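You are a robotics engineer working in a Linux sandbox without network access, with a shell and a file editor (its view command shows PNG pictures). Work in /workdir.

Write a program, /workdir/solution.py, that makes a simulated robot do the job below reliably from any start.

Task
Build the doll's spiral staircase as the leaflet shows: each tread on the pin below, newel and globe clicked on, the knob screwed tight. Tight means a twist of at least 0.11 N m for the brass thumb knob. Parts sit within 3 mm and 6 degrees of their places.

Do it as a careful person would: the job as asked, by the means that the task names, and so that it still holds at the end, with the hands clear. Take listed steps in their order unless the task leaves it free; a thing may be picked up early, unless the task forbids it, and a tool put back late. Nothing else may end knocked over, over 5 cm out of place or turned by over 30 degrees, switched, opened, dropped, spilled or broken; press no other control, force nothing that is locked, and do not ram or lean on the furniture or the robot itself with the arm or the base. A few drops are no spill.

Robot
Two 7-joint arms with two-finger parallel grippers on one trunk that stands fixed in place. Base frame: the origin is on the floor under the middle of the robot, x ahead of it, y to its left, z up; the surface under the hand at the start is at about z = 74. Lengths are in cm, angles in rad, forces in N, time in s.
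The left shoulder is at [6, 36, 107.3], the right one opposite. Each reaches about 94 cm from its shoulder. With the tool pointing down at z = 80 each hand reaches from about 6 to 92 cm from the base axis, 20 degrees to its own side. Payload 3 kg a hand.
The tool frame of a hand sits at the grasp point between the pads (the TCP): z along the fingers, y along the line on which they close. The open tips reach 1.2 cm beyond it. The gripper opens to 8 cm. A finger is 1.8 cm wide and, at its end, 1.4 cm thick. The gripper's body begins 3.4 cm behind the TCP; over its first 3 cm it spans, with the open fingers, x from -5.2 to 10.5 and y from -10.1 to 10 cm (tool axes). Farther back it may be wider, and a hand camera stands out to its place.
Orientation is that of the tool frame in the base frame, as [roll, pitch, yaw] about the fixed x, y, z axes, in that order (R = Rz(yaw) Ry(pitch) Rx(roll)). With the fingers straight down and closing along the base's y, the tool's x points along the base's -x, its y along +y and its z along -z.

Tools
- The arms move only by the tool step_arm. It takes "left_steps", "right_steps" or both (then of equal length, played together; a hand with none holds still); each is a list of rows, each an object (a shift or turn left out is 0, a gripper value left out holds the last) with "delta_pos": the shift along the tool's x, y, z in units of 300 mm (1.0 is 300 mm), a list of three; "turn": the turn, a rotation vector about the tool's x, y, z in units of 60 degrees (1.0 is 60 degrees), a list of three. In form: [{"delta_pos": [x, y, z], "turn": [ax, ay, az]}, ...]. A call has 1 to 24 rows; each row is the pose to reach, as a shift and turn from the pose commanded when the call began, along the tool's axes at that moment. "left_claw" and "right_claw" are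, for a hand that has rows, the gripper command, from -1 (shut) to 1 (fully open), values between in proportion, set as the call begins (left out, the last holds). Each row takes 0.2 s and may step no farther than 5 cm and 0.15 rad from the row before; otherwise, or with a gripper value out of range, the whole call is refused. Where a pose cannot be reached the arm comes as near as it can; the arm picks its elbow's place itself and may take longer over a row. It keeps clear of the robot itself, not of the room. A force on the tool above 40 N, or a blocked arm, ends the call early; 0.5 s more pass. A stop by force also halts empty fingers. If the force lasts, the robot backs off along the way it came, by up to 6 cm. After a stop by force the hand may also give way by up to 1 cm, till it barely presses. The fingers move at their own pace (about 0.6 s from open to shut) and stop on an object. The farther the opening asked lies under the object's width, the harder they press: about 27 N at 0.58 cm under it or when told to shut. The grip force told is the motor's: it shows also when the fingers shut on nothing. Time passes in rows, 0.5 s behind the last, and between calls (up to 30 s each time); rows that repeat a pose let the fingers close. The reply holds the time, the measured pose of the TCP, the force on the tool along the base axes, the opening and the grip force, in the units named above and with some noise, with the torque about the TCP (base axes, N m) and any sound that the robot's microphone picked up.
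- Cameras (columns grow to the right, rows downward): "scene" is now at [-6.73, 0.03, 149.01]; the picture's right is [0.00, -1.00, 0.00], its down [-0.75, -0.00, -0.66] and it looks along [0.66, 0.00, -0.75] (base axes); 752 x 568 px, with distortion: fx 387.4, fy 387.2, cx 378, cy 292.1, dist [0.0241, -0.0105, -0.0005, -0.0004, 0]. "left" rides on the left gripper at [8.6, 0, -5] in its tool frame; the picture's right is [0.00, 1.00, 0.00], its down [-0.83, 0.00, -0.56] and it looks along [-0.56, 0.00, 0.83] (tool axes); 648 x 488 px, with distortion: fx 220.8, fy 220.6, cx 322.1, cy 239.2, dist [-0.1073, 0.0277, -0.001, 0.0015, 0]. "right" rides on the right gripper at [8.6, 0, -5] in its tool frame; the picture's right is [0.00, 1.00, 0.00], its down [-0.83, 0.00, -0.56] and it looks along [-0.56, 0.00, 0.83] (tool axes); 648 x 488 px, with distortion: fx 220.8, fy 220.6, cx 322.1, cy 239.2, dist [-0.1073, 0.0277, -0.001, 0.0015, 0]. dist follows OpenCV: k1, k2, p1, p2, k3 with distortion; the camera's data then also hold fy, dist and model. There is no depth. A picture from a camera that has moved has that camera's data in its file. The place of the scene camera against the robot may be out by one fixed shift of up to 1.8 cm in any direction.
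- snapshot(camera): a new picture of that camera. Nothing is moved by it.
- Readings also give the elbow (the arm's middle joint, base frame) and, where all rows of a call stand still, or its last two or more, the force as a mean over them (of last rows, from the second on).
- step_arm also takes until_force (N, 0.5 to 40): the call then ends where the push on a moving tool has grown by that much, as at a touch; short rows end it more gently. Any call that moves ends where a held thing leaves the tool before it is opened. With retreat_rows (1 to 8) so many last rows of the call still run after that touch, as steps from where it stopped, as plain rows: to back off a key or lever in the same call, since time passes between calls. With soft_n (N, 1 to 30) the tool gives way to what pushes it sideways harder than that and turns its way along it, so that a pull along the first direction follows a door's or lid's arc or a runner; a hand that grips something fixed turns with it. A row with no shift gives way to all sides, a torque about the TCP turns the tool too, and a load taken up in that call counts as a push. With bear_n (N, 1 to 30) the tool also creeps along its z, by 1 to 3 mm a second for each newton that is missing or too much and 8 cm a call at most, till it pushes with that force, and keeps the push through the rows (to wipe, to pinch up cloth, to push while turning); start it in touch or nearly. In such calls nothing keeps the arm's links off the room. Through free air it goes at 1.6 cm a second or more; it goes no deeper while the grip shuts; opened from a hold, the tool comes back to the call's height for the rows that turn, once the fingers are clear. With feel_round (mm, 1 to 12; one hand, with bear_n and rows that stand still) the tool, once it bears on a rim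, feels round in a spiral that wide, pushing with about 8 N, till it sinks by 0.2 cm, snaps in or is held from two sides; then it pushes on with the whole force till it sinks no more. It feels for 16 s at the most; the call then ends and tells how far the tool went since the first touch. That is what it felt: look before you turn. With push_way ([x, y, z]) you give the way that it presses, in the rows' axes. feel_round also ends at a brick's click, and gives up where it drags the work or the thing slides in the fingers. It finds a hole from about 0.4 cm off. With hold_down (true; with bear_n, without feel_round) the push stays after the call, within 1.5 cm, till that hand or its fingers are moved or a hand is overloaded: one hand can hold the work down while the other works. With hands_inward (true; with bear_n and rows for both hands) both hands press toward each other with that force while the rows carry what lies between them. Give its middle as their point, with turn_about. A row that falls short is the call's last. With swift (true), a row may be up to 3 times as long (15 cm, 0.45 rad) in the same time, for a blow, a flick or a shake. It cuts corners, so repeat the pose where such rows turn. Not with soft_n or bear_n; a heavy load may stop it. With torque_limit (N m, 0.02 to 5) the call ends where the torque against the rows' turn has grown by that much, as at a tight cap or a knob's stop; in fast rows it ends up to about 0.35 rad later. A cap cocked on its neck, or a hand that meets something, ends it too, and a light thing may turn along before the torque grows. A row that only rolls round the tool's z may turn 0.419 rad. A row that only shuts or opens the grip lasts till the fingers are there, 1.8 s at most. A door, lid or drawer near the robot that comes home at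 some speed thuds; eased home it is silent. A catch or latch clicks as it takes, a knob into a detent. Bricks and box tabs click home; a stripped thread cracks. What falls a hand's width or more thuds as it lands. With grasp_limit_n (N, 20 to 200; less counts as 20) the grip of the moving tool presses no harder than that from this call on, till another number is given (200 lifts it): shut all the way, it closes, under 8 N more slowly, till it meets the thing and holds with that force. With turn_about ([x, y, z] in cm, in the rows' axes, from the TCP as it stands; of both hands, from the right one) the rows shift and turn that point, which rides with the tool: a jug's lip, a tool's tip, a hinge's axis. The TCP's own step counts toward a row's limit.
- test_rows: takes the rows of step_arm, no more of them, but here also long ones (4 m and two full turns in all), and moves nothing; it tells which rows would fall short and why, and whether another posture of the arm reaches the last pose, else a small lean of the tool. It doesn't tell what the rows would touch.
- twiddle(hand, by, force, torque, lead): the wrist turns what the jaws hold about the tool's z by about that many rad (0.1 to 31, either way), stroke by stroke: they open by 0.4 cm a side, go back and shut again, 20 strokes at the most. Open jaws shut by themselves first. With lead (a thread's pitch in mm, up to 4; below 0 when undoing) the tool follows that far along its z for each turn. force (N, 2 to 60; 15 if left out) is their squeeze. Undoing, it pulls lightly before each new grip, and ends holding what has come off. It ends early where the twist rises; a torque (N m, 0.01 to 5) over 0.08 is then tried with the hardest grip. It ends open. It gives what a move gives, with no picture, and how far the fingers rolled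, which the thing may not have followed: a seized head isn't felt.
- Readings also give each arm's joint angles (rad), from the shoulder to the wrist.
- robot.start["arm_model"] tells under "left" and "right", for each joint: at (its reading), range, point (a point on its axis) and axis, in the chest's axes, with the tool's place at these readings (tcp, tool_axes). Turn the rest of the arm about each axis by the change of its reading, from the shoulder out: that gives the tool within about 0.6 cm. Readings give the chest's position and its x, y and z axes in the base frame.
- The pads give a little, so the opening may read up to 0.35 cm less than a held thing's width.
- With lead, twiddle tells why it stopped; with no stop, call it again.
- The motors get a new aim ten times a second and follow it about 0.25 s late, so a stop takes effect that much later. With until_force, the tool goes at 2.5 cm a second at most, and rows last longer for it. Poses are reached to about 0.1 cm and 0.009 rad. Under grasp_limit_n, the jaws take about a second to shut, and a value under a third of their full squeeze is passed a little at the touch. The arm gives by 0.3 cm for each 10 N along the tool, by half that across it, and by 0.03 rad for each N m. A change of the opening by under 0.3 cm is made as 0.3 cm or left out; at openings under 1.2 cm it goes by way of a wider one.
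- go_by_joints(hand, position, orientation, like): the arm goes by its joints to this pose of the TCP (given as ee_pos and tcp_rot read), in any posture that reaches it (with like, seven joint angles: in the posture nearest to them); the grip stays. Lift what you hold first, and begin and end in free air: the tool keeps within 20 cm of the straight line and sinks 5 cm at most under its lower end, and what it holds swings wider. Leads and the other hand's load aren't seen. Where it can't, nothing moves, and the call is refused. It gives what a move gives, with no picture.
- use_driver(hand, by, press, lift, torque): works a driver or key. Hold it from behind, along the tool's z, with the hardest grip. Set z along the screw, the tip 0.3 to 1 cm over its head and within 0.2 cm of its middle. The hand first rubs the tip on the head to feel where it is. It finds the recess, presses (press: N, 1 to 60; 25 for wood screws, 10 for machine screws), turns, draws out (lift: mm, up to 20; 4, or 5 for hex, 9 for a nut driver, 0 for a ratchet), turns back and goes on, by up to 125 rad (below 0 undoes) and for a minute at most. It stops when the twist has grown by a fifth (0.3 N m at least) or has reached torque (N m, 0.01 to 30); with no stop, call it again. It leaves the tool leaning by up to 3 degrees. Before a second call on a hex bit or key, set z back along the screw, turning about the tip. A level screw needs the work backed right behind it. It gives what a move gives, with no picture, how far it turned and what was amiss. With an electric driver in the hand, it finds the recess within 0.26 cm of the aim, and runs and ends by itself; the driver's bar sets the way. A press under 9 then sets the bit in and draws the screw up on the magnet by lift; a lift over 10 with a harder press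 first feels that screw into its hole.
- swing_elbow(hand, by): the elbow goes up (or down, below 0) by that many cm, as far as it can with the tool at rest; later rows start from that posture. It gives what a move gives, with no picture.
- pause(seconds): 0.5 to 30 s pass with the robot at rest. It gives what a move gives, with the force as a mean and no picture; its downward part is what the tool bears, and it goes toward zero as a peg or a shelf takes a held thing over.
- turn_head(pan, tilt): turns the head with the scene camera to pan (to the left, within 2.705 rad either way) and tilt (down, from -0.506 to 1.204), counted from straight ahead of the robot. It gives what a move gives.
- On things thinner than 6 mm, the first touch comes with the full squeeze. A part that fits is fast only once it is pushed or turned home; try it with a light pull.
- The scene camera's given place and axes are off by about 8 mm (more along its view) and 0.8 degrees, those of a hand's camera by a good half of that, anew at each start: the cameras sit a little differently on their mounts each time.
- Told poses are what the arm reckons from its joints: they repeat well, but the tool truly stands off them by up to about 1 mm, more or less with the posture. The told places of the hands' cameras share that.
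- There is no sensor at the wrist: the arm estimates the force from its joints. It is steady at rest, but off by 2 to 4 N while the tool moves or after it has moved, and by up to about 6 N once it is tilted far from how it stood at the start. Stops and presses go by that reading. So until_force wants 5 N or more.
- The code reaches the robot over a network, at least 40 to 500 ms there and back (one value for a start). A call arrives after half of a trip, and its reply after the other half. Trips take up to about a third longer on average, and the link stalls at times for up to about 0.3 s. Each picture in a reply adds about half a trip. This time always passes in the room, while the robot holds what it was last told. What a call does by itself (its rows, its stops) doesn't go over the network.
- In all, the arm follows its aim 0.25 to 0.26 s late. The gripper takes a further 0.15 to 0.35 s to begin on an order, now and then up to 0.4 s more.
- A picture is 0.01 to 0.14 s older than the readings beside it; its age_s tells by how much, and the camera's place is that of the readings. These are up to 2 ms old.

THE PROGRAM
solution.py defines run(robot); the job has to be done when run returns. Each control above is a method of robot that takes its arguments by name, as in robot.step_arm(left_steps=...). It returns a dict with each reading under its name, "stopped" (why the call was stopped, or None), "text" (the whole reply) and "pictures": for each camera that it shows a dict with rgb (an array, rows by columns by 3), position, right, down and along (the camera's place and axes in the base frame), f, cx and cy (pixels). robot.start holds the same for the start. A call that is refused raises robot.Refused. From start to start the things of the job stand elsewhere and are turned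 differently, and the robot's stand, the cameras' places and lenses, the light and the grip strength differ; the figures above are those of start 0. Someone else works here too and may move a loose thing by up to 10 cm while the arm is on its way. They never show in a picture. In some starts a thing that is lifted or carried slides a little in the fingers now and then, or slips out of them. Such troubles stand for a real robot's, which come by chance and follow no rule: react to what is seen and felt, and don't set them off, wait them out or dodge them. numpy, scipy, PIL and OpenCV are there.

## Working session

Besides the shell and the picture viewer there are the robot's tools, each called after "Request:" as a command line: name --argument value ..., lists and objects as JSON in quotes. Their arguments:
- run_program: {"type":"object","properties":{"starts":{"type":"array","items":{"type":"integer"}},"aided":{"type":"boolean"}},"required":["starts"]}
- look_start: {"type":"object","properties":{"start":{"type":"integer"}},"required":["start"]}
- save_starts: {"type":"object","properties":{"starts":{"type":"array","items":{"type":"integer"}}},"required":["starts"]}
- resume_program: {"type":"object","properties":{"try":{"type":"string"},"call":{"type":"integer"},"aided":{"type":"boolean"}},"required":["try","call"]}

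Start 0 reads:
time_s: 0.0
left_ee_pos: [44.91, 26.75, 99.35]
left_tcp_rot: [-3.14, 0.0, -3.139]
left_force: [0.0, 0.0, 0.0]
left_wrist_torque: [0.0, 0.0, 0.0]
left_grip_width: 7.99
left_grasp_force: 0.1
left_joint angles: [0.127, -0.342, 0.108, 2.651, 0.051, 0.831, 0.197]
left_elbow: [3.01, 35.49, 139.78]
right_ee_pos: [53.04, -22.61, 109.83]
right_tcp_rot: [3.14, 0.0, 3.141]
right_force: [0.0, 0.0, 0.0]
right_wrist_torque: [0.0, 0.0, 0.0]
right_grip_width: 7.99
right_grasp_force: 0.1
right_joint angles: [0.183, -0.195, 0.089, 2.218, 0.021, 1.117, 0.262]
right_elbow: [7.79, -34.91, 139.9]
chest position: [0.01, -0.01, 107.28]
chest axes: [[1.0, 0.0, 0.0], [0.0, 1.0, 0.0], [0.0, 0.0, 1.0]]
head pan, tilt: [0.003, 0.855]
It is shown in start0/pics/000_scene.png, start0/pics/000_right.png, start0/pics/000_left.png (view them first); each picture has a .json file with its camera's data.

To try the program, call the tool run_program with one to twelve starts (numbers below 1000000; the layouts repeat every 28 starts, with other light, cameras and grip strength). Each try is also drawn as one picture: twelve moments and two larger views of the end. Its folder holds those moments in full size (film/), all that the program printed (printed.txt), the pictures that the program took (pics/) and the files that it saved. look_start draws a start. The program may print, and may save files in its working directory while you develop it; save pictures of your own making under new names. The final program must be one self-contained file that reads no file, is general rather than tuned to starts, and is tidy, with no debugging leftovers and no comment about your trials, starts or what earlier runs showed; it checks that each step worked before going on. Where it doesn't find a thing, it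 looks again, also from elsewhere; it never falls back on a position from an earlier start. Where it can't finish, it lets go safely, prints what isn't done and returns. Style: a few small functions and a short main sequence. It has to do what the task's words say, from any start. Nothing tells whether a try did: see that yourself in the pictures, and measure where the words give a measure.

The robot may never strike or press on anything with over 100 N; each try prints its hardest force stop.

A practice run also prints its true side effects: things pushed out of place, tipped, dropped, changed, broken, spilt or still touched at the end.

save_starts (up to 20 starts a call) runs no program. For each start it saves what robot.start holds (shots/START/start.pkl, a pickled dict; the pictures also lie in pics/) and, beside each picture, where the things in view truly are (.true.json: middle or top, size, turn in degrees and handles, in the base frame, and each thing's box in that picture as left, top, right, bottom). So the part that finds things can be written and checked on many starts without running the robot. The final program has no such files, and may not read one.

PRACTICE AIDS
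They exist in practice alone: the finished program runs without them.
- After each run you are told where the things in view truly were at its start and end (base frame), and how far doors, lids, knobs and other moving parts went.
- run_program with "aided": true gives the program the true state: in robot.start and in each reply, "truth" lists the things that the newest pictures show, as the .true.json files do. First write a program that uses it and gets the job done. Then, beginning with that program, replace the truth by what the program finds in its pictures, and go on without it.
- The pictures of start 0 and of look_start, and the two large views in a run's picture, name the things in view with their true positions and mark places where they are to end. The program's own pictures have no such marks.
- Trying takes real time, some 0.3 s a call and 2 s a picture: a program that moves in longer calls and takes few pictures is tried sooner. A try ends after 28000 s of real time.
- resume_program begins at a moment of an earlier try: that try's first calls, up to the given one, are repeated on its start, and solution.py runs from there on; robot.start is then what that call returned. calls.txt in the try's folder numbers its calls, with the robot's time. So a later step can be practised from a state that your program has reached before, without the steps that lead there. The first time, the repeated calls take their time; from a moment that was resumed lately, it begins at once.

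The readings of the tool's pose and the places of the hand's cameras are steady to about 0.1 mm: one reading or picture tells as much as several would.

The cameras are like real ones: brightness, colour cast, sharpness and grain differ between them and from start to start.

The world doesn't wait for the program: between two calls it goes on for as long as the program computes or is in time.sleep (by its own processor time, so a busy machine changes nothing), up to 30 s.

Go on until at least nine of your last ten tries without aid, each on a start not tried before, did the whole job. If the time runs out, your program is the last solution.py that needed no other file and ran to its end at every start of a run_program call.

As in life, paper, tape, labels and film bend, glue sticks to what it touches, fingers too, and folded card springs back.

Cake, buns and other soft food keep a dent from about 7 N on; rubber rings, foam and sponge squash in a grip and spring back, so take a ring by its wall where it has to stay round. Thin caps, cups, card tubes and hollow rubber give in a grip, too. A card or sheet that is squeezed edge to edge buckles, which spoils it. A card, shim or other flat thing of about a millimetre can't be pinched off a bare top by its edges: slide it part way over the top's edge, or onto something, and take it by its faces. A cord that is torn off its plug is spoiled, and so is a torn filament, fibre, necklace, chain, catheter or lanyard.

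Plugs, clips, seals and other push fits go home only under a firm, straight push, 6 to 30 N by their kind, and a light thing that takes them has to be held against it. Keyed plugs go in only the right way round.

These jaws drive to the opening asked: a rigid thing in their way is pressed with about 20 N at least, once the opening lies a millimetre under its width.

```bash
cd /workdir; ls -laR . | head -50; nproc; free -g; python3 -c "import numpy, scipy, cv2, PIL; print(numpy.__version__, scipy.__version__, cv2.__version__, PIL.__version__)"; python3 --version
```

```text
.:
total 16
drwxr-xr-x  4 agent agent 4096 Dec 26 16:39 .
drwxr-xr-x 22 root  root  4096 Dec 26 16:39 ..
drwxr-xr-x  2 agent agent 4096 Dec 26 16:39 pics
drwxr-xr-x  3 agent agent 4096 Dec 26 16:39 start0

./pics:
total 8
drwxr-xr-x 2 agent agent 4096 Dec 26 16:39 .
drwxr-xr-x 4 agent agent 4096 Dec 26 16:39 ..

./start0:
total 12
drwxr-xr-x 3 agent agent 4096 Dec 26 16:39 .
drwxr-xr-x 4 agent agent 4096 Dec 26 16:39 ..
drwxr-xr-x 2 agent agent 4096 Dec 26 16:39 pics

./start0/pics:
total 1504
drwxr-xr-x 2 agent agent   4096 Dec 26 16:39 .
drwxr-xr-x 3 agent agent   4096 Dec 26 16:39 ..
-rw-r--r-- 1 agent agent    271 Jan  1  1970 000_left.json
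-rw-r--r-- 1 agent agent 457250 Jan  1  1970 000_left.png
-rw-r--r-- 1 agent agent    273 Jan  1  1970 000_right.json
-rw-r--r-- 1 agent agent 472148 Jan  1  1970 000_right.png
-rw-r--r-- 1 agent agent    271 Jan  1  1970 000_scene.json
-rw-r--r-- 1 agent agent 584025 Jan  1  1970 000_scene.png
2
               total        used        free      shared  buff/cache   available
Mem:               3           0           3           0           0           3
Swap:              0           0           0
2.3.5 1.16.1 4.12.0 12.3.0
Python 3.13.15
```

View /workdir/start0/pics/000_scene.png

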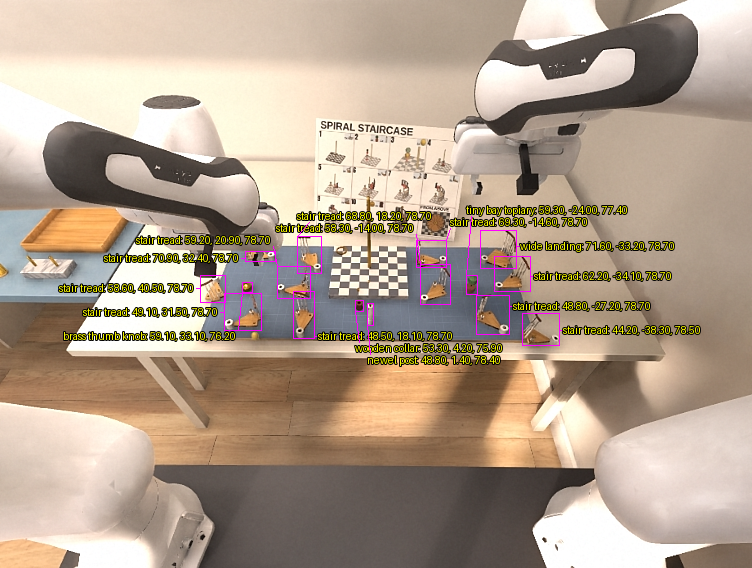

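View /workdir/start0/pics/000_right.png

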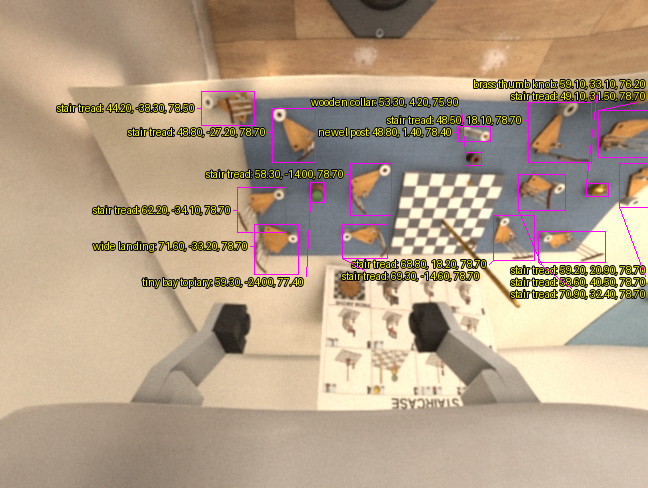

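View /workdir/start0/pics/000_left.png

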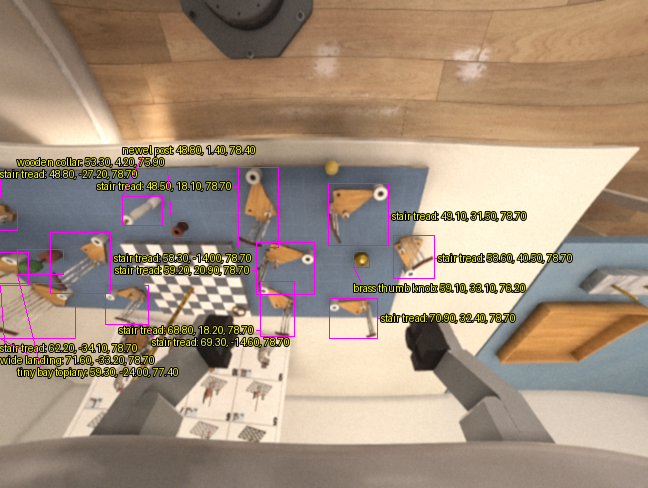

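Request:
save_starts --starts '[0,1,2,3,4,5,6,7,8,9,10,11]'

```text
shots/0: start.pkl, pics/000_scene.true.json, pics/000_right.true.json, pics/000_left.true.json
shots/1: start.pkl, pics/000_scene.true.json, pics/000_right.true.json, pics/000_left.true.json
shots/2: start.pkl, pics/000_scene.true.json, pics/000_right.true.json, pics/000_left.true.json
shots/3: start.pkl, pics/000_scene.true.json, pics/000_right.true.json, pics/000_left.true.json
shots/4: start.pkl, pics/000_scene.true.json, pics/000_right.true.json, pics/000_left.true.json
shots/5: start.pkl, pics/000_scene.true.json, pics/000_right.true.json, pics/000_left.true.json
shots/6: start.pkl, pics/000_scene.true.json, pics/000_right.true.json, pics/000_left.true.json
shots/7: start.pkl, pics/000_scene.true.json, pics/000_right.true.json, pics/000_left.true.json
shots/8: start.pkl, pics/000_scene.true.json, pics/000_right.true.json, pics/000_left.true.json
shots/9: start.pkl, pics/000_scene.true.json, pics/000_right.true.json, pics/000_left.true.json
shots/10: start.pkl, pics/000_scene.true.json, pics/000_right.true.json, pics/000_left.true.json
shots/11: start.pkl, pics/000_scene.true.json, pics/000_right.true.json, pics/000_left.true.json
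```

```bash
cd /workdir; cat start0/pics/*.json; ls -R shots | head -40
```

```text
{"position": [36.33, 26.6, 104.48], "right": [-0.0014, 1.0, -0.002], "down": [0.8263, 0.0023, 0.5632], "along": [0.5632, -0.0009, -0.8263], "f": 220.8, "cx": 322.1, "cy": 239.2, "fy": 220.6, "dist": [-0.1073, 0.0277, -0.001, 0.0015, 0], "model": "radial", "age_s": 0.088}{"position": [44.52, -22.58, 114.82], "right": [-0.0001, 1.0, 0.0003], "down": [0.8266, -0.0001, 0.5627], "along": [0.5627, 0.0003, -0.8266], "f": 220.8, "cx": 322.1, "cy": 239.2, "fy": 220.6, "dist": [-0.1073, 0.0277, -0.001, 0.0015, 0], "model": "radial", "age_s": 0.086}{"position": [-6.73, 0.03, 149.01], "right": [0.0031, -1.0, 0.0], "down": [-0.7544, -0.0023, -0.6564], "along": [0.6564, 0.002, -0.7544], "f": 387.4, "cx": 378.0, "cy": 292.1, "fy": 387.2, "dist": [0.0241, -0.0105, -0.0005, -0.0004, 0], "model": "radial", "age_s": 0.096}shots:
0
1
10
11
2
3
4
5
6
7
8
9

shots/0:
pics
start.pkl

shots/0/pics:
000_left.json
000_left.png
000_left.true.json
000_right.json
000_right.png
000_right.true.json
000_scene.json
000_scene.png
000_scene.true.json

shots/1:
pics
start.pkl

shots/1/pics:
000_left.json
000_left.png
000_left.true.json
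000_right.json
000_right.png
000_right.true.json
```

```bash
cd /workdir; python3 -c "
import json,pickle
d=json.load(open('shots/0/pics/000_scene.true.json'))
print(type(d))
for x in (d if isinstance(d,list) else d.items()): print(x)
s=pickle.load(open('shots/0/start.pkl','rb'))
for k,v in s.items():
    if k!='pictures': print(k,':',v)
for k,v in s['pictures'].items(): print(k,{a:b for a,b in v.items() if a!='rgb'})
"
python3 -c "
from PIL import Image
im=Image.open('/workdir/shots/0/pics/000_scene.png').crop((190,105,570,355)).resize((1520,1000),Image.LANCZOS); im.save('/tmp/a.png')"
```

```text
<class 'dict'>
('time_s', 0.0)
('things', [{'name': 'stair tread', 'centre': [48.5, 18.1, 78.7], 'size': [8.1, 4.8, 7.5], 'yaw': -17.0, 'tilt': 0, 'foot_top_z': [74.9, 82.4], 'box': [293, 291, 314, 338]}, {'name': 'stair tread', 'centre': [62.2, -34.1, 78.7], 'size': [8.1, 4.8, 7.5], 'yaw': -79.0, 'tilt': 0, 'foot_top_z': [74.9, 82.4], 'box': [494, 256, 530, 291]}, {'name': 'stair tread', 'centre': [49.1, 31.5, 78.7], 'size': [8.1, 4.8, 7.5], 'yaw': -83.0, 'tilt': 0, 'foot_top_z': [74.9, 82.4], 'box': [224, 293, 261, 330]}, {'name': 'stair tread', 'centre': [48.8, -27.2, 78.7], 'size': [8.1, 4.8, 7.5], 'yaw': 23.0, 'tilt': 0, 'foot_top_z': [74.9, 82.4], 'box': [476, 295, 509, 334]}, {'name': 'stair tread', 'centre': [59.2, 20.9, 78.7], 'size': [8.1, 4.8, 7.5], 'yaw': -105.0, 'tilt': 0, 'foot_top_z': [74.9, 82.4], 'box': [277, 266, 310, 298]}, {'name': 'stair tread', 'centre': [58.3, -14.0, 78.7], 'size': [8.1, 4.8, 7.5], 'yaw': -63.0, 'tilt': 0, 'foot_top_z': [74.9, 82.4], 'box': [420, 264, 450, 304]}, {'name': 'stair tread', 'centre': [58.6, 40.5, 78.7], 'size': [8.1, 4.8, 7.5], 'yaw': 178.0, 'tilt': 0, 'foot_top_z': [74.9, 82.4], 'box': [200, 275, 225, 302]}, {'name': 'stair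 tread', 'centre': [44.2, -38.3, 78.5], 'size': [8.1, 4.8, 7.5], 'yaw': 64.0, 'tilt': 10, 'foot_top_z': [73.9, 83.0], 'box': [522, 313, 559, 345]}, {'name': 'stair tread', 'centre': [68.8, 18.2, 78.7], 'size': [8.1, 4.8, 7.5], 'yaw': 16.0, 'tilt': 0, 'foot_top_z': [74.9, 82.4], 'box': [297, 236, 321, 273]}, {'name': 'stair tread', 'centre': [69.3, -14.6, 78.7], 'size': [8.1, 4.8, 7.5], 'yaw': 71.0, 'tilt': 0, 'foot_top_z': [74.9, 82.4], 'box': [416, 240, 446, 267]}, {'name': 'stair tread', 'centre': [70.9, 32.4, 78.7], 'size': [8.1, 4.8, 7.5], 'yaw': 60.0, 'tilt': 0, 'foot_top_z': [74.9, 82.4], 'box': [245, 251, 275, 261]}, {'name': 'wide landing', 'centre': [71.6, -33.2, 78.7], 'size': [8.1, 7.0, 7.6], 'yaw': -109.0, 'tilt': 0, 'foot_top_z': [74.9, 82.5], 'box': [480, 230, 516, 268]}, {'name': 'wooden collar', 'centre': [53.3, 4.2, 75.9], 'size': [1.8, 1.8, 2.0], 'yaw': -150.0, 'tilt': 0, 'foot_top_z': [74.9, 76.9], 'box': [355, 300, 363, 311]}, {'name': 'tiny bay topiary', 'centre': [59.3, -24.0, 77.4], 'size': [2.4, 2.4, 5.1], 'yaw': -22.0, 'tilt': 0, 'foot_top_z': [74.9, 80.0], 'box': [466, 275, 477, 294]}, {'name': 'brass thumb knob', 'centre': [59.1, 33.1, 76.2], 'size': [2.5, 2.5, 2.6], 'yaw': 56.0, 'tilt': 0, 'foot_top_z': [74.9, 77.5], 'box': [242, 282, 252, 292]}, {'name': 'newel post', 'centre': [48.8, 1.4, 78.4], 'size': [1.4, 1.4, 7.0], 'yaw': -90.0, 'tilt': 0, 'foot_top_z': [74.9, 81.9], 'box': [367, 303, 373, 325]}])
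stopped : None
text : time_s: 0.0
left_ee_pos: [44.91, 26.75, 99.35]
left_tcp_rot: [-3.14, 0.0, -3.139]
left_force: [0.0, 0.0, 0.0]
left_wrist_torque: [0.0, 0.0, 0.0]
left_grip_width: 7.99
left_grasp_force: 0.1
left_joint angles: [0.127, -0.342, 0.108, 2.651, 0.051, 0.831, 0.197]
left_elbow: [3.01, 35.49, 139.78]
right_ee_pos: [53.04, -22.61, 109.83]
right_tcp_rot: [3.14, 0.0, 3.141]
right_force: [0.0, 0.0, 0.0]
right_wrist_torque: [0.0, 0.0, 0.0]
right_grip_width: 7.99
right_grasp_force: 0.1
right_joint angles: [0.183, -0.195, 0.089, 2.218, 0.021, 1.117, 0.262]
right_elbow: [7.79, -34.91, 139.9]
chest position: [0.01, -0.01, 107.28]
chest axes: [[1.0, 0.0, 0.0], [0.0, 1.0, 0.0], [0.0, 0.0, 1.0]]
head pan, tilt: [0.003, 0.855]
time_s : 0.0
left_ee_pos : [44.91, 26.75, 99.35]
left_tcp_rot : [-3.14, 0.0, -3.139]
left_force : [0.0, 0.0, 0.0]
left_wrist_torque : [0.0, 0.0, 0.0]
left_grip_width : 7.99
left_grasp_force : 0.1
left_joint angles : [0.127, -0.342, 0.108, 2.651, 0.051, 0.831, 0.197]
left_elbow : [3.01, 35.49, 139.78]
right_ee_pos : [53.04, -22.61, 109.83]
right_tcp_rot : [3.14, 0.0, 3.141]
right_force : [0.0, 0.0, 0.0]
right_wrist_torque : [0.0, 0.0, 0.0]
right_grip_width : 7.99
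right_grasp_force : 0.1
right_joint angles : [0.183, -0.195, 0.089, 2.218, 0.021, 1.117, 0.262]
right_elbow : [7.79, -34.91, 139.9]
chest position : [0.01, -0.01, 107.28]
chest axes : [[1.0, 0.0, 0.0], [0.0, 1.0, 0.0], [0.0, 0.0, 1.0]]
head pan, tilt : [0.003, 0.855]
arm_model : {'left': {'at': [0.12689, -0.34174, 0.10838, 2.65028, 0.05027, 0.83113, 0.19635], 'range': [[-2.86234, 2.86234], [-1.72788, 1.72788], [-2.86234, 2.86234], [0.10472, 3.03687], [-2.86234, 2.86234], [-0.57596, 3.12414], [-3.64774, 2.07694]], 'point': [[6.0, 36.0, 0.0], [6.0, 36.0, 0.0], [-4.5, 37.34, 29.77], [3.05, 35.48, 32.52], [36.25, 28.47, 12.74], [36.25, 28.47, 12.74], [44.89, 26.75, 2.05]], 'axis': [[0.0, 0.0, -1.0], [0.1266, 0.992, 0.0], [0.3324, -0.0424, -0.9422], [0.227, 0.9732, 0.0363], [-0.7249, 0.144, 0.6736], [0.194, 0.981, -0.0009], [-0.0004, 0.001, 1.0]], 'slides': [False, False, False, False, False, False, False], 'tcp': [44.89, 26.74, -7.95], 'tool_axes': [[-1.0, -0.0011, -0.0004], [-0.0011, 1.0, -0.001], [0.0004, -0.001, -1.0]]}, 'right': {'at': [0.18361, -0.19565, 0.08831, 2.21849, 0.02025, 1.11788, 0.26145], 'range': [[-2.86234, 2.86234], [-1.72788, 1.72788], [-2.86234, 2.86234], [0.10472, 3.03687], [-2.86234, 2.86234], [-0.57596, 3.12414], [-3.64774, 2.07694]], 'point': [[6.0, -36.0, 0.0], [6.0, -36.0, 0.0], [-0.04, -37.12, 31.0], [7.75, -34.94, 32.59], [44.55, -24.91, 23.22], [44.55, -24.91, 23.22], [53.05, -22.62, 12.52]], 'axis': [[0.0, 0.0, 1.0], [-0.1826, 0.9832, 0.0], [-0.1912, -0.0355, 0.9809], [-0.2669, 0.9636, -0.0171], [0.8686, 0.2328, -0.4373], [-0.2584, 0.966, 0.0011], [0.0, 0.0012, -1.0]], 'slides': [False, False, False, False, False, False, False], 'tcp': [53.05, -22.61, 2.52], 'tool_axes': [[-1.0, 0.0, 0.0], [0.0, 1.0, 0.0012], [0.0, 0.0012, -1.0]]}}
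scene {'position': array([-6.7300e+00,  3.0000e-02,  1.4901e+02]), 'right': array([ 0.0031, -1.    ,  0.    ]), 'down': array([-0.7544, -0.0023, -0.6564]), 'along': array([ 0.6564,  0.002 , -0.7544]), 'f': 387.4, 'cx': 378.0, 'cy': 292.1, 'fy': 387.2, 'dist': array([ 0.0241, -0.0105, -0.0005, -0.0004,  0.    ]), 'model': 'radial', 'age_s': 0.096}
right {'position': array([ 44.52, -22.58, 114.82]), 'right': array([-1.e-04,  1.e+00,  3.e-04]), 'down': array([ 8.266e-01, -1.000e-04,  5.627e-01]), 'along': array([ 5.627e-01,  3.000e-04, -8.266e-01]), 'f': 220.8, 'cx': 322.1, 'cy': 239.2, 'fy': 220.6, 'dist': array([-0.1073,  0.0277, -0.001 ,  0.0015,  0.    ]), 'model': 'radial', 'age_s': 0.086}
left {'position': array([ 36.33,  26.6 , 104.48]), 'right': array([-0.0014,  1.    , -0.002 ]), 'down': array([0.8263, 0.0023, 0.5632]), 'along': array([ 0.5632, -0.0009, -0.8263]), 'f': 220.8, 'cx': 322.1, 'cy': 239.2, 'fy': 220.6, 'dist': array([-0.1073,  0.0277, -0.001 ,  0.0015,  0.    ]), 'model': 'radial', 'age_s': 0.088}
```

View /tmp/a.png

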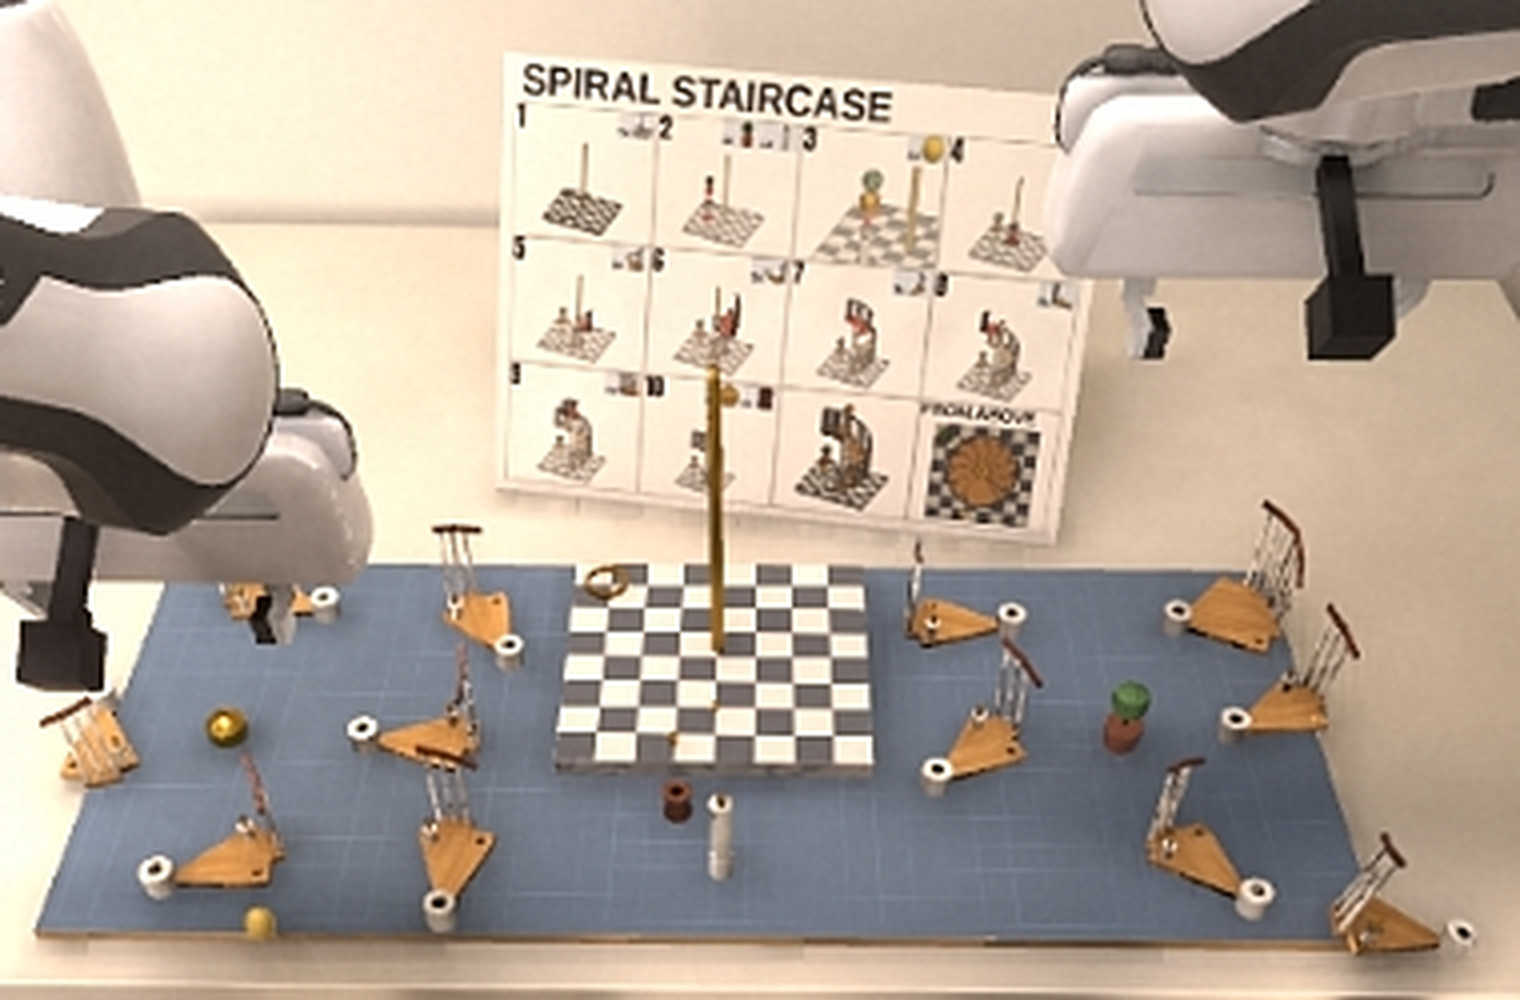

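Request:
save_starts --starts '[12,13,14,15,16,17,18,19,20,21,22,23,24,25,26,27]'

```text
shots/12: start.pkl, pics/000_scene.true.json, pics/000_right.true.json, pics/000_left.true.json
shots/13: start.pkl, pics/000_scene.true.json, pics/000_right.true.json, pics/000_left.true.json
shots/14: start.pkl, pics/000_scene.true.json, pics/000_right.true.json, pics/000_left.true.json
shots/15: start.pkl, pics/000_scene.true.json, pics/000_right.true.json, pics/000_left.true.json
shots/16: start.pkl, pics/000_scene.true.json, pics/000_right.true.json, pics/000_left.true.json
shots/17: start.pkl, pics/000_scene.true.json, pics/000_right.true.json, pics/000_left.true.json
shots/18: start.pkl, pics/000_scene.true.json, pics/000_right.true.json, pics/000_left.true.json
shots/19: start.pkl, pics/000_scene.true.json, pics/000_right.true.json, pics/000_left.true.json
shots/20: start.pkl, pics/000_scene.true.json, pics/000_right.true.json, pics/000_left.true.json
shots/21: start.pkl, pics/000_scene.true.json, pics/000_right.true.json, pics/000_left.true.json
shots/22: start.pkl, pics/000_scene.true.json, pics/000_right.true.json, pics/000_left.true.json
shots/23: start.pkl, pics/000_scene.true.json, pics/000_right.true.json, pics/000_left.true.json
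shots/24: start.pkl, pics/000_scene.true.json, pics/000_right.true.json, pics/000_left.true.json
shots/25: start.pkl, pics/000_scene.true.json, pics/000_right.true.json, pics/000_left.true.json
shots/26: start.pkl, pics/000_scene.true.json, pics/000_right.true.json, pics/000_left.true.json
shots/27: start.pkl, pics/000_scene.true.json, pics/000_right.true.json, pics/000_left.true.json
```

```bash
cd /workdir; python3 -c "
from PIL import Image
W=Image.new('RGB',(4*500,3*340))
for i in range(12):
    im=Image.open(f'shots/{i}/pics/000_scene.png').crop((126,70,626,410))
    W.paste(im,((i%4)*500,(i//4)*340))
W.save('/tmp/a.png')"
```

```text
(no output)
```

View /tmp/a.png

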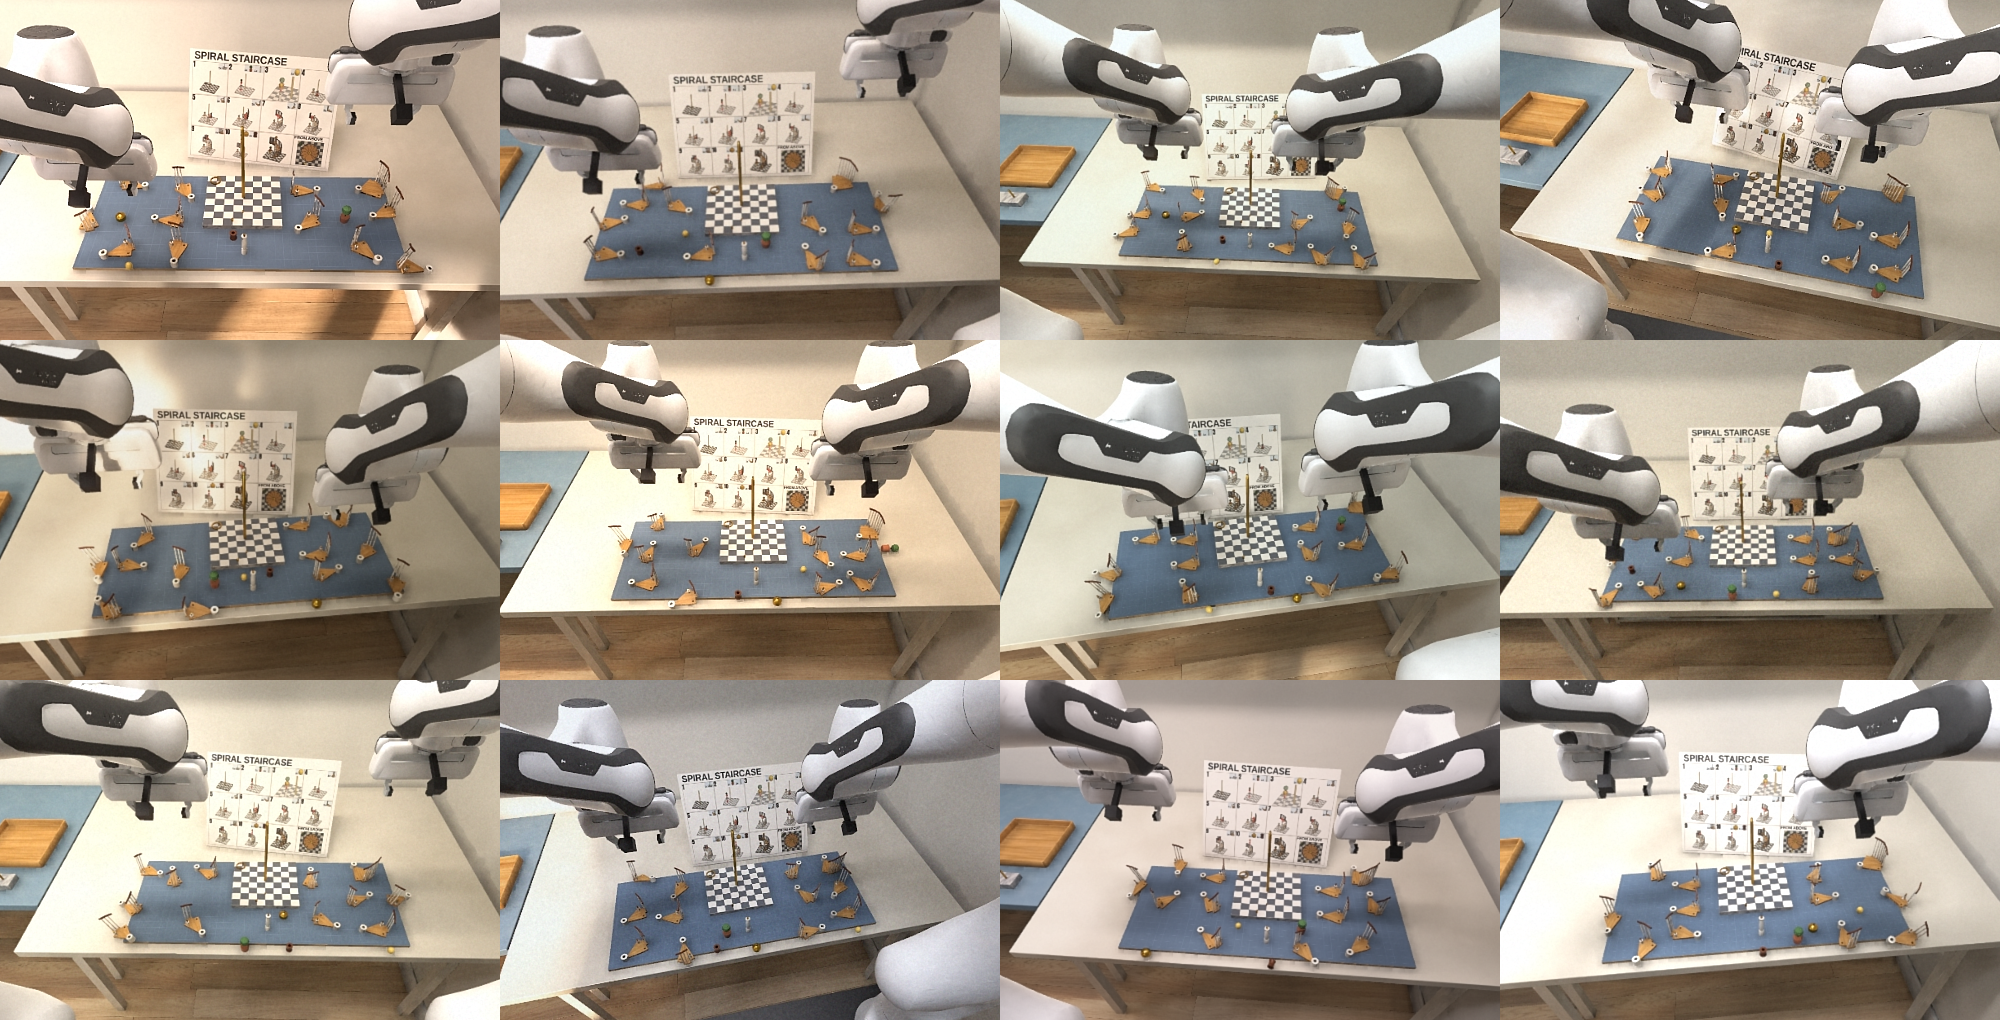

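```bash
cd /workdir; python3 -c "
import json,pickle
for i in range(28):
    T={}
    for c in ('scene','left','right'):
        d=json.load(open(f'shots/{i}/pics/000_{c}.true.json'))
        for t in d['things']: T[(t['name'],tuple(t['centre']))]=t
    T=list(T.values())
    tr=[t for t in T if t['name']=='stair tread']
    print(i,len(tr),'x %.0f..%.0f y %.0f..%.0f'%(min(t['centre'][0] for t in tr),max(t['centre'][0] for t in tr),min(t['centre'][1] for t in tr),max(t['centre'][1] for t in tr)),'tilts',[(t['tilt'],t['foot_top_z']) for t in tr if t['tilt'] or t['foot_top_z'][0]<max(u['foot_top_z'][0] for u in tr)-.1], 'foot',max(u['foot_top_z'][0] for u in tr))
    print('     ',[(t['name'][-7:],t['centre'],t['tilt']) for t in T if t['name']!='stair tread'])
"
```

```text
0 11 x 44..71 y -38..40 tilts [(10, [73.9, 83.0])] foot 74.9
      [('landing', [71.6, -33.2, 78.7], 0), (' collar', [53.3, 4.2, 75.9], 0), ('topiary', [59.3, -24.0, 77.4], 0), ('mb knob', [59.1, 33.1, 76.2], 0), ('el post', [48.8, 1.4, 78.4], 0)]
1 11 x 41..73 y -40..38 tilts [(18, [73.8, 82.7]), (19, [73.0, 82.8])] foot 74.9
      [('landing', [70.7, -27.9, 78.7], 0), (' collar', [46.5, 28.5, 75.9], 0), ('topiary', [47.6, -4.2, 77.4], 0), ('mb knob', [37.7, 10.1, 75.3], 0), ('el post', [43.8, 1.4, 78.4], 0)]
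2 11 x 46..73 y -32..41 tilts [] foot 74.9
      [('landing', [74.2, -28.6, 78.7], 0), (' collar', [50.5, 10.0, 75.9], 0), ('topiary', [66.4, -29.1, 77.4], 0), ('mb knob', [60.2, 30.1, 76.2], 0), ('el post', [48.8, 1.4, 78.4], 0)]
3 11 x 36..61 y -23..44 tilts [] foot 74.9
      [('landing', [65.6, -26.7, 78.7], 0), (' collar', [34.7, 2.9, 75.9], 0), ('topiary', [32.9, -21.0, 76.5], 0), ('mb knob', [42.9, 15.6, 76.2], 0), ('el post', [38.8, 6.4, 78.4], 0)]
4 11 x 46..77 y -45..33 tilts [(18, [73.3, 82.8]), (17, [73.8, 82.7])] foot 74.9
      [('landing', [78.9, -37.7, 78.7], 0), (' collar', [58.1, -13.5, 75.9], 0), ('topiary', [55.7, 1.1, 77.4], 0), ('mb knob', [47.6, -23.9, 75.3], 0), ('el post', [53.8, -8.6, 78.4], 0)]
5 11 x 48..80 y -33..38 tilts [(18, [74.0, 83.0]), (17, [73.9, 82.6])] foot 74.9
      [('landing', [74.1, -39.4, 78.7], 0), (' collar', [49.1, 1.4, 75.9], 0), ('topiary', [66.8, -45.3, 75.2], 90), ('mb knob', [47.6, -9.2, 75.3], 0), ('el post', [53.8, -3.6, 78.4], 0)]
6 11 x 45..71 y -49..29 tilts [(17, [73.1, 82.7]), (9, [73.9, 82.9])] foot 74.9
      [('landing', [74.4, -50.9, 78.7], 0), (' collar', [45.6, -16.1, 75.9], 0), ('topiary', [66.3, -42.2, 77.4], 0), ('mb knob', [42.8, -22.6, 75.3], 0), ('el post', [48.8, -13.6, 78.4], 0)]
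7 11 x 55..83 y -34..43 tilts [(15, [73.9, 82.6])] foot 74.9
      [('landing', [78.7, -28.8, 78.7], 0), (' collar', [64.7, 34.6, 75.9], 0), ('topiary', [54.4, 4.6, 77.4], 0), ('mb knob', [58.5, 19.3, 76.2], 0), ('el post', [58.8, 1.4, 78.4], 0)]
8 11 x 41..66 y -44..37 tilts [(15, [73.7, 83.2]), (11, [73.9, 83.1]), (11, [73.9, 82.9])] foot 74.9
      [('landing', [66.0, -34.6, 78.7], 0), (' collar', [37.8, -9.4, 75.0], 0), ('topiary', [37.7, 2.6, 76.5], 0), ('mb knob', [48.2, -8.2, 76.2], 0), ('el post', [43.8, -3.6, 78.4], 0)]
9 11 x 34..66 y -40..25 tilts [(17, [73.8, 83.6])] foot 74.9
      [('landing', [58.9, -42.0, 78.7], 0), (' collar', [34.1, 1.2, 75.9], 0), ('topiary', [38.5, -2.3, 77.4], 0), ('mb knob', [32.8, -9.9, 75.3], 0), ('el post', [38.8, -8.6, 78.4], 0)]
10 11 x 40..70 y -30..44 tilts [(19, [73.1, 82.8])] foot 74.9
      [('landing', [70.2, -27.6, 78.7], 0), (' collar', [37.2, -0.2, 74.8], 90), ('topiary', [47.6, -7.9, 77.4], 0), ('mb knob', [37.6, 33.0, 75.5], 34), ('el post', [43.8, 1.4, 78.4], 0)]
11 11 x 48..80 y -48..31 tilts [(21, [73.9, 83.1]), (14, [73.8, 83.2])] foot 74.9
      [('landing', [78.0, -44.6, 78.7], 0), (' collar', [48.0, -8.4, 75.0], 0), ('topiary', [50.4, -17.4, 77.4], 0), ('mb knob', [53.7, -22.0, 76.2], 0), ('el post', [53.8, -8.6, 78.4], 0)]
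12 11 x 56..87 y -39..25 tilts [] foot 74.9
      [('landing', [81.2, -48.6, 78.5], 9), (' collar', [63.1, 3.6, 75.9], 0), ('topiary', [61.4, -46.8, 77.4], 0), ('mb knob', [62.8, -12.1, 76.2], 0), ('el post', [58.8, -8.6, 78.4], 0)]
13 11 x 56..89 y -40..33 tilts [(10, [73.7, 82.8])] foot 74.9
      [('landing', [79.6, -34.6, 78.7], 0), (' collar', [63.3, 35.4, 75.9], 0), ('topiary', [52.7, -28.1, 76.5], 0), ('mb knob', [60.7, 6.8, 76.2], 0), ('el post', [58.8, -3.6, 78.4], 0)]
14 11 x 58..88 y -39..38 tilts [(14, [73.9, 82.7]), (17, [73.6, 82.7])] foot 74.9
      [('landing', [83.5, -42.3, 78.7], 0), (' collar', [55.1, 3.6, 75.9], 0), ('topiary', [63.1, 5.5, 77.4], 0), ('mb knob', [52.7, 11.8, 75.6], 40), ('el post', [58.8, -3.6, 78.4], 0)]
15 11 x 42..71 y -35..40 tilts [(18, [73.9, 82.6])] foot 74.9
      [('landing', [71.2, -38.6, 78.5], 9), (' collar', [51.0, 28.4, 75.9], 0), ('topiary', [70.3, -28.9, 77.4], 0), ('mb knob', [45.6, 17.9, 76.2], 0), ('el post', [48.8, 1.4, 78.4], 0)]
16 11 x 44..74 y -38..29 tilts [] foot 74.9
      [('landing', [55.4, -48.9, 78.4], 11), (' collar', [46.3, 17.1, 75.9], 0), ('topiary', [42.5, -37.3, 76.5], 0), ('mb knob', [44.9, -15.2, 76.2], 0), ('el post', [48.8, -8.6, 78.4], 0)]
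17 11 x 55..80 y -45..24 tilts [] foot 74.9
      [('landing', [88.6, -41.0, 78.3], 9), (' collar', [52.3, -7.0, 74.8], 90), ('topiary', [54.6, -2.9, 77.4], 0), ('mb knob', [84.5, 4.8, 76.2], 0), ('el post', [58.8, -8.6, 78.4], 0)]
18 11 x 48..78 y -49..24 tilts [(21, [73.9, 82.8]), (16, [74.0, 82.7])] foot 74.9
      [('landing', [74.9, -37.6, 78.7], 0), (' collar', [55.8, 28.3, 75.9], 0), ('topiary', [47.7, -8.9, 76.5], 0), ('mb knob', [55.1, -18.3, 76.2], 0), ('el post', [53.8, -8.6, 78.4], 0)]
19 11 x 45..74 y -36..39 tilts [] foot 74.9
      [('landing', [58.0, -38.7, 78.4], 12), (' collar', [50.2, -10.9, 75.9], 0), ('topiary', [66.5, -15.4, 77.4], 0), ('mb knob', [48.8, -24.2, 76.2], 0), ('el post', [48.8, 1.4, 78.4], 0)]
20 11 x 55..85 y -47..18 tilts [] foot 74.9
      [('landing', [79.4, -46.9, 78.7], 0), (' collar', [63.7, -22.0, 75.9], 0), ('topiary', [62.9, -0.2, 77.4], 0), ('mb knob', [58.3, -6.0, 76.2], 0), ('el post', [58.8, -13.6, 78.4], 0)]
21 11 x 54..79 y -50..26 tilts [(24, [72.8, 83.0]), (18, [73.9, 82.8])] foot 74.9
      [('landing', [79.1, -43.5, 78.7], 0), (' collar', [56.7, -0.3, 75.9], 0), ('topiary', [62.2, -19.2, 77.4], 0), ('mb knob', [52.6, -5.2, 75.5], 34), ('el post', [58.8, -8.6, 78.4], 0)]
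22 11 x 51..78 y -33..45 tilts [(12, [73.8, 83.1])] foot 74.9
      [('landing', [79.7, -22.7, 78.7], 0), (' collar', [65.2, 30.6, 75.9], 0), ('topiary', [57.4, -0.6, 77.4], 0), ('mb knob', [57.6, 12.8, 76.2], 0), ('el post', [53.8, 6.4, 78.4], 0)]
23 11 x 34..63 y -33..43 tilts [(13, [73.9, 82.7])] foot 74.9
      [('landing', [63.1, -30.0, 78.7], 0), (' collar', [35.2, -1.9, 75.9], 0), ('topiary', [43.2, 6.1, 77.4], 0), ('mb knob', [36.1, 38.4, 76.2], 0), ('el post', [38.8, 1.4, 78.4], 0)]
24 11 x 55..79 y -39..38 tilts [(9, [73.9, 82.7])] foot 74.9
      [('landing', [82.8, -38.5, 78.7], 0), (' collar', [55.4, -10.6, 75.9], 0), ('topiary', [63.4, -9.9, 77.4], 0), ('mb knob', [52.7, 0.8, 75.6], 44), ('el post', [58.8, -3.6, 78.4], 0)]
25 11 x 53..80 y -41..33 tilts [(15, [73.9, 82.8])] foot 74.9
      [('landing', [74.8, -43.9, 78.7], 0), (' collar', [55.6, -22.5, 75.9], 0), ('topiary', [47.5, -1.4, 76.5], 0), ('mb knob', [57.3, 4.3, 76.2], 0), ('el post', [53.8, -8.6, 78.4], 0)]
26 11 x 45..74 y -38..40 tilts [(16, [73.9, 83.2])] foot 74.9
      [('landing', [70.4, -34.7, 78.7], 0), (' collar', [50.6, 13.1, 75.9], 0), ('topiary', [42.8, 20.0, 76.5], 0), ('mb knob', [69.5, 17.5, 76.2], 0), ('el post', [48.8, 1.4, 78.4], 0)]
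27 11 x 35..64 y -33..46 tilts [] foot 74.9
      [('landing', [63.5, -26.2, 78.7], 0), (' collar', [43.4, 16.8, 75.9], 0), ('topiary', [34.7, 0.3, 77.4], 0), ('mb knob', [34.5, 6.7, 76.2], 0), ('el post', [38.8, 6.4, 78.4], 0)]
```

Request:
look_start --start 5

```text
time_s: 0.0
left_ee_pos: [64.25, 19.25, 103.04]
left_tcp_rot: [3.141, 0.0, -3.14]
left_force: [0.0, 0.0, 0.0]
left_wrist_torque: [0.0, 0.0, 0.0]
left_grip_width: 8.0
left_grasp_force: 0.1
left_joint angles: [0.188, 0.211, 0.098, 1.902, -0.024, 1.028, 0.297]
left_elbow: [20.21, 32.5, 136.5]
right_ee_pos: [55.98, -24.62, 105.12]
right_tcp_rot: [3.141, 0.0, 3.142]
right_force: [0.0, 0.0, 0.0]
right_wrist_torque: [0.0, 0.0, 0.0]
right_grip_width: 8.0
right_grasp_force: 0.1
right_joint angles: [0.131, -0.084, 0.091, 2.22, 0.009, 1.005, 0.216]
right_elbow: [11.41, -34.52, 139.49]
chest position: [0.01, -0.0, 107.29]
chest axes: [[1.0, 0.0004, 0.0], [-0.0004, 1.0, 0.0], [0.0, 0.0, 1.0]]
head pan, tilt: [-0.005, 0.834]
pictures: runs/003_start5/pics/000_scene.png, runs/003_start5/pics/000_right.png, runs/003_start5/pics/000_left.png
```

View /workdir/runs/003_start5/pics/000_right.png

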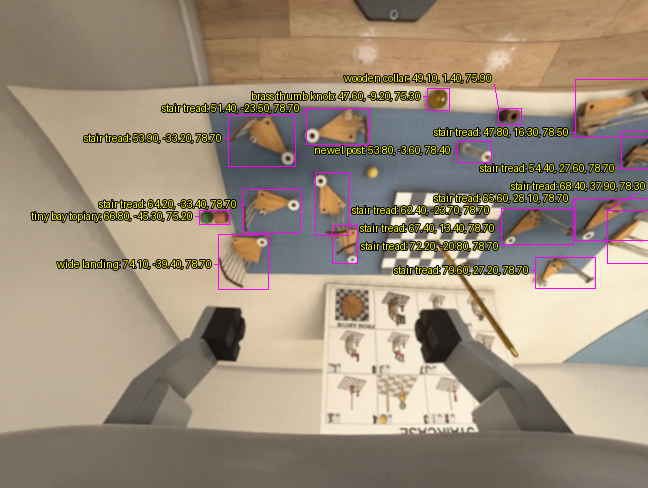

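```bash
cd /workdir; ls -R runs | head; cat shots/0/pics/000_right.true.json | head -c 600; python3 -c "
import json
d=json.load(open('shots/0/pics/000_right.true.json')); print(d.keys())
names=set()
import glob
for f in glob.glob('shots/*/pics/*.true.json'):
    d=json.load(open(f))
    for t in d['things']: names.add((t['name'],tuple(t['size']),tuple(sorted(t.keys()))))
for n in names: print(n)
"
```

```text
runs:
003_start5

runs/003_start5:
pics

runs/003_start5/pics:
000_left.json
000_left.png
000_right.json
{"time_s": 0.0, "things": [{"name": "stair tread", "centre": [48.5, 18.1, 78.7], "size": [8.1, 4.8, 7.5], "yaw": -17.0, "tilt": 0, "foot_top_z": [74.9, 82.4], "box": [528, 102, 591, 162]}, {"name": "stair tread", "centre": [62.2, -34.1, 78.7], "size": [8.1, 4.8, 7.5], "yaw": -79.0, "tilt": 0, "foot_top_z": [74.9, 82.4], "box": [237, 187, 285, 232]}, {"name": "stair tread", "centre": [49.1, 31.5, 78.7], "size": [8.1, 4.8, 7.5], "yaw": -83.0, "tilt": 0, "foot_top_z": [74.9, 82.4], "box": [598, 110, 677, 157]}, {"name": "stair tread", "centre": [48.8, -27.2, 78.7], "size": [8.1, 4.8, 7.5], "yaw":dict_keys(['time_s', 'things'])
('newel post', (1.4, 1.4, 7.0), ('box', 'centre', 'foot_top_z', 'name', 'size', 'tilt', 'yaw'))
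('tiny bay topiary', (2.4, 2.4, 5.1), ('box', 'centre', 'foot_top_z', 'name', 'size', 'tilt', 'yaw'))
('wooden collar', (1.8, 1.8, 2.0), ('centre', 'foot_top_z', 'name', 'size', 'tilt', 'yaw'))
('wooden collar', (1.8, 1.8, 2.0), ('box', 'centre', 'foot_top_z', 'name', 'size', 'tilt', 'yaw'))
('wide landing', (8.1, 7.0, 7.6), ('centre', 'foot_top_z', 'name', 'size', 'tilt', 'yaw'))
('brass thumb knob', (2.5, 2.5, 2.6), ('centre', 'foot_top_z', 'name', 'size', 'tilt', 'yaw'))
('brass thumb knob', (2.5, 2.5, 2.6), ('box', 'centre', 'foot_top_z', 'name', 'size', 'tilt', 'yaw'))
('wide landing', (8.1, 7.0, 7.6), ('box', 'centre', 'foot_top_z', 'name', 'size', 'tilt', 'yaw'))
('stair tread', (8.1, 4.8, 7.5), ('centre', 'foot_top_z', 'name', 'size', 'tilt', 'yaw'))
('stair tread', (8.1, 4.8, 7.5), ('box', 'centre', 'foot_top_z', 'name', 'size', 'tilt', 'yaw'))
('tiny bay topiary', (2.4, 2.4, 5.1), ('centre', 'foot_top_z', 'name', 'size', 'tilt', 'yaw'))
```

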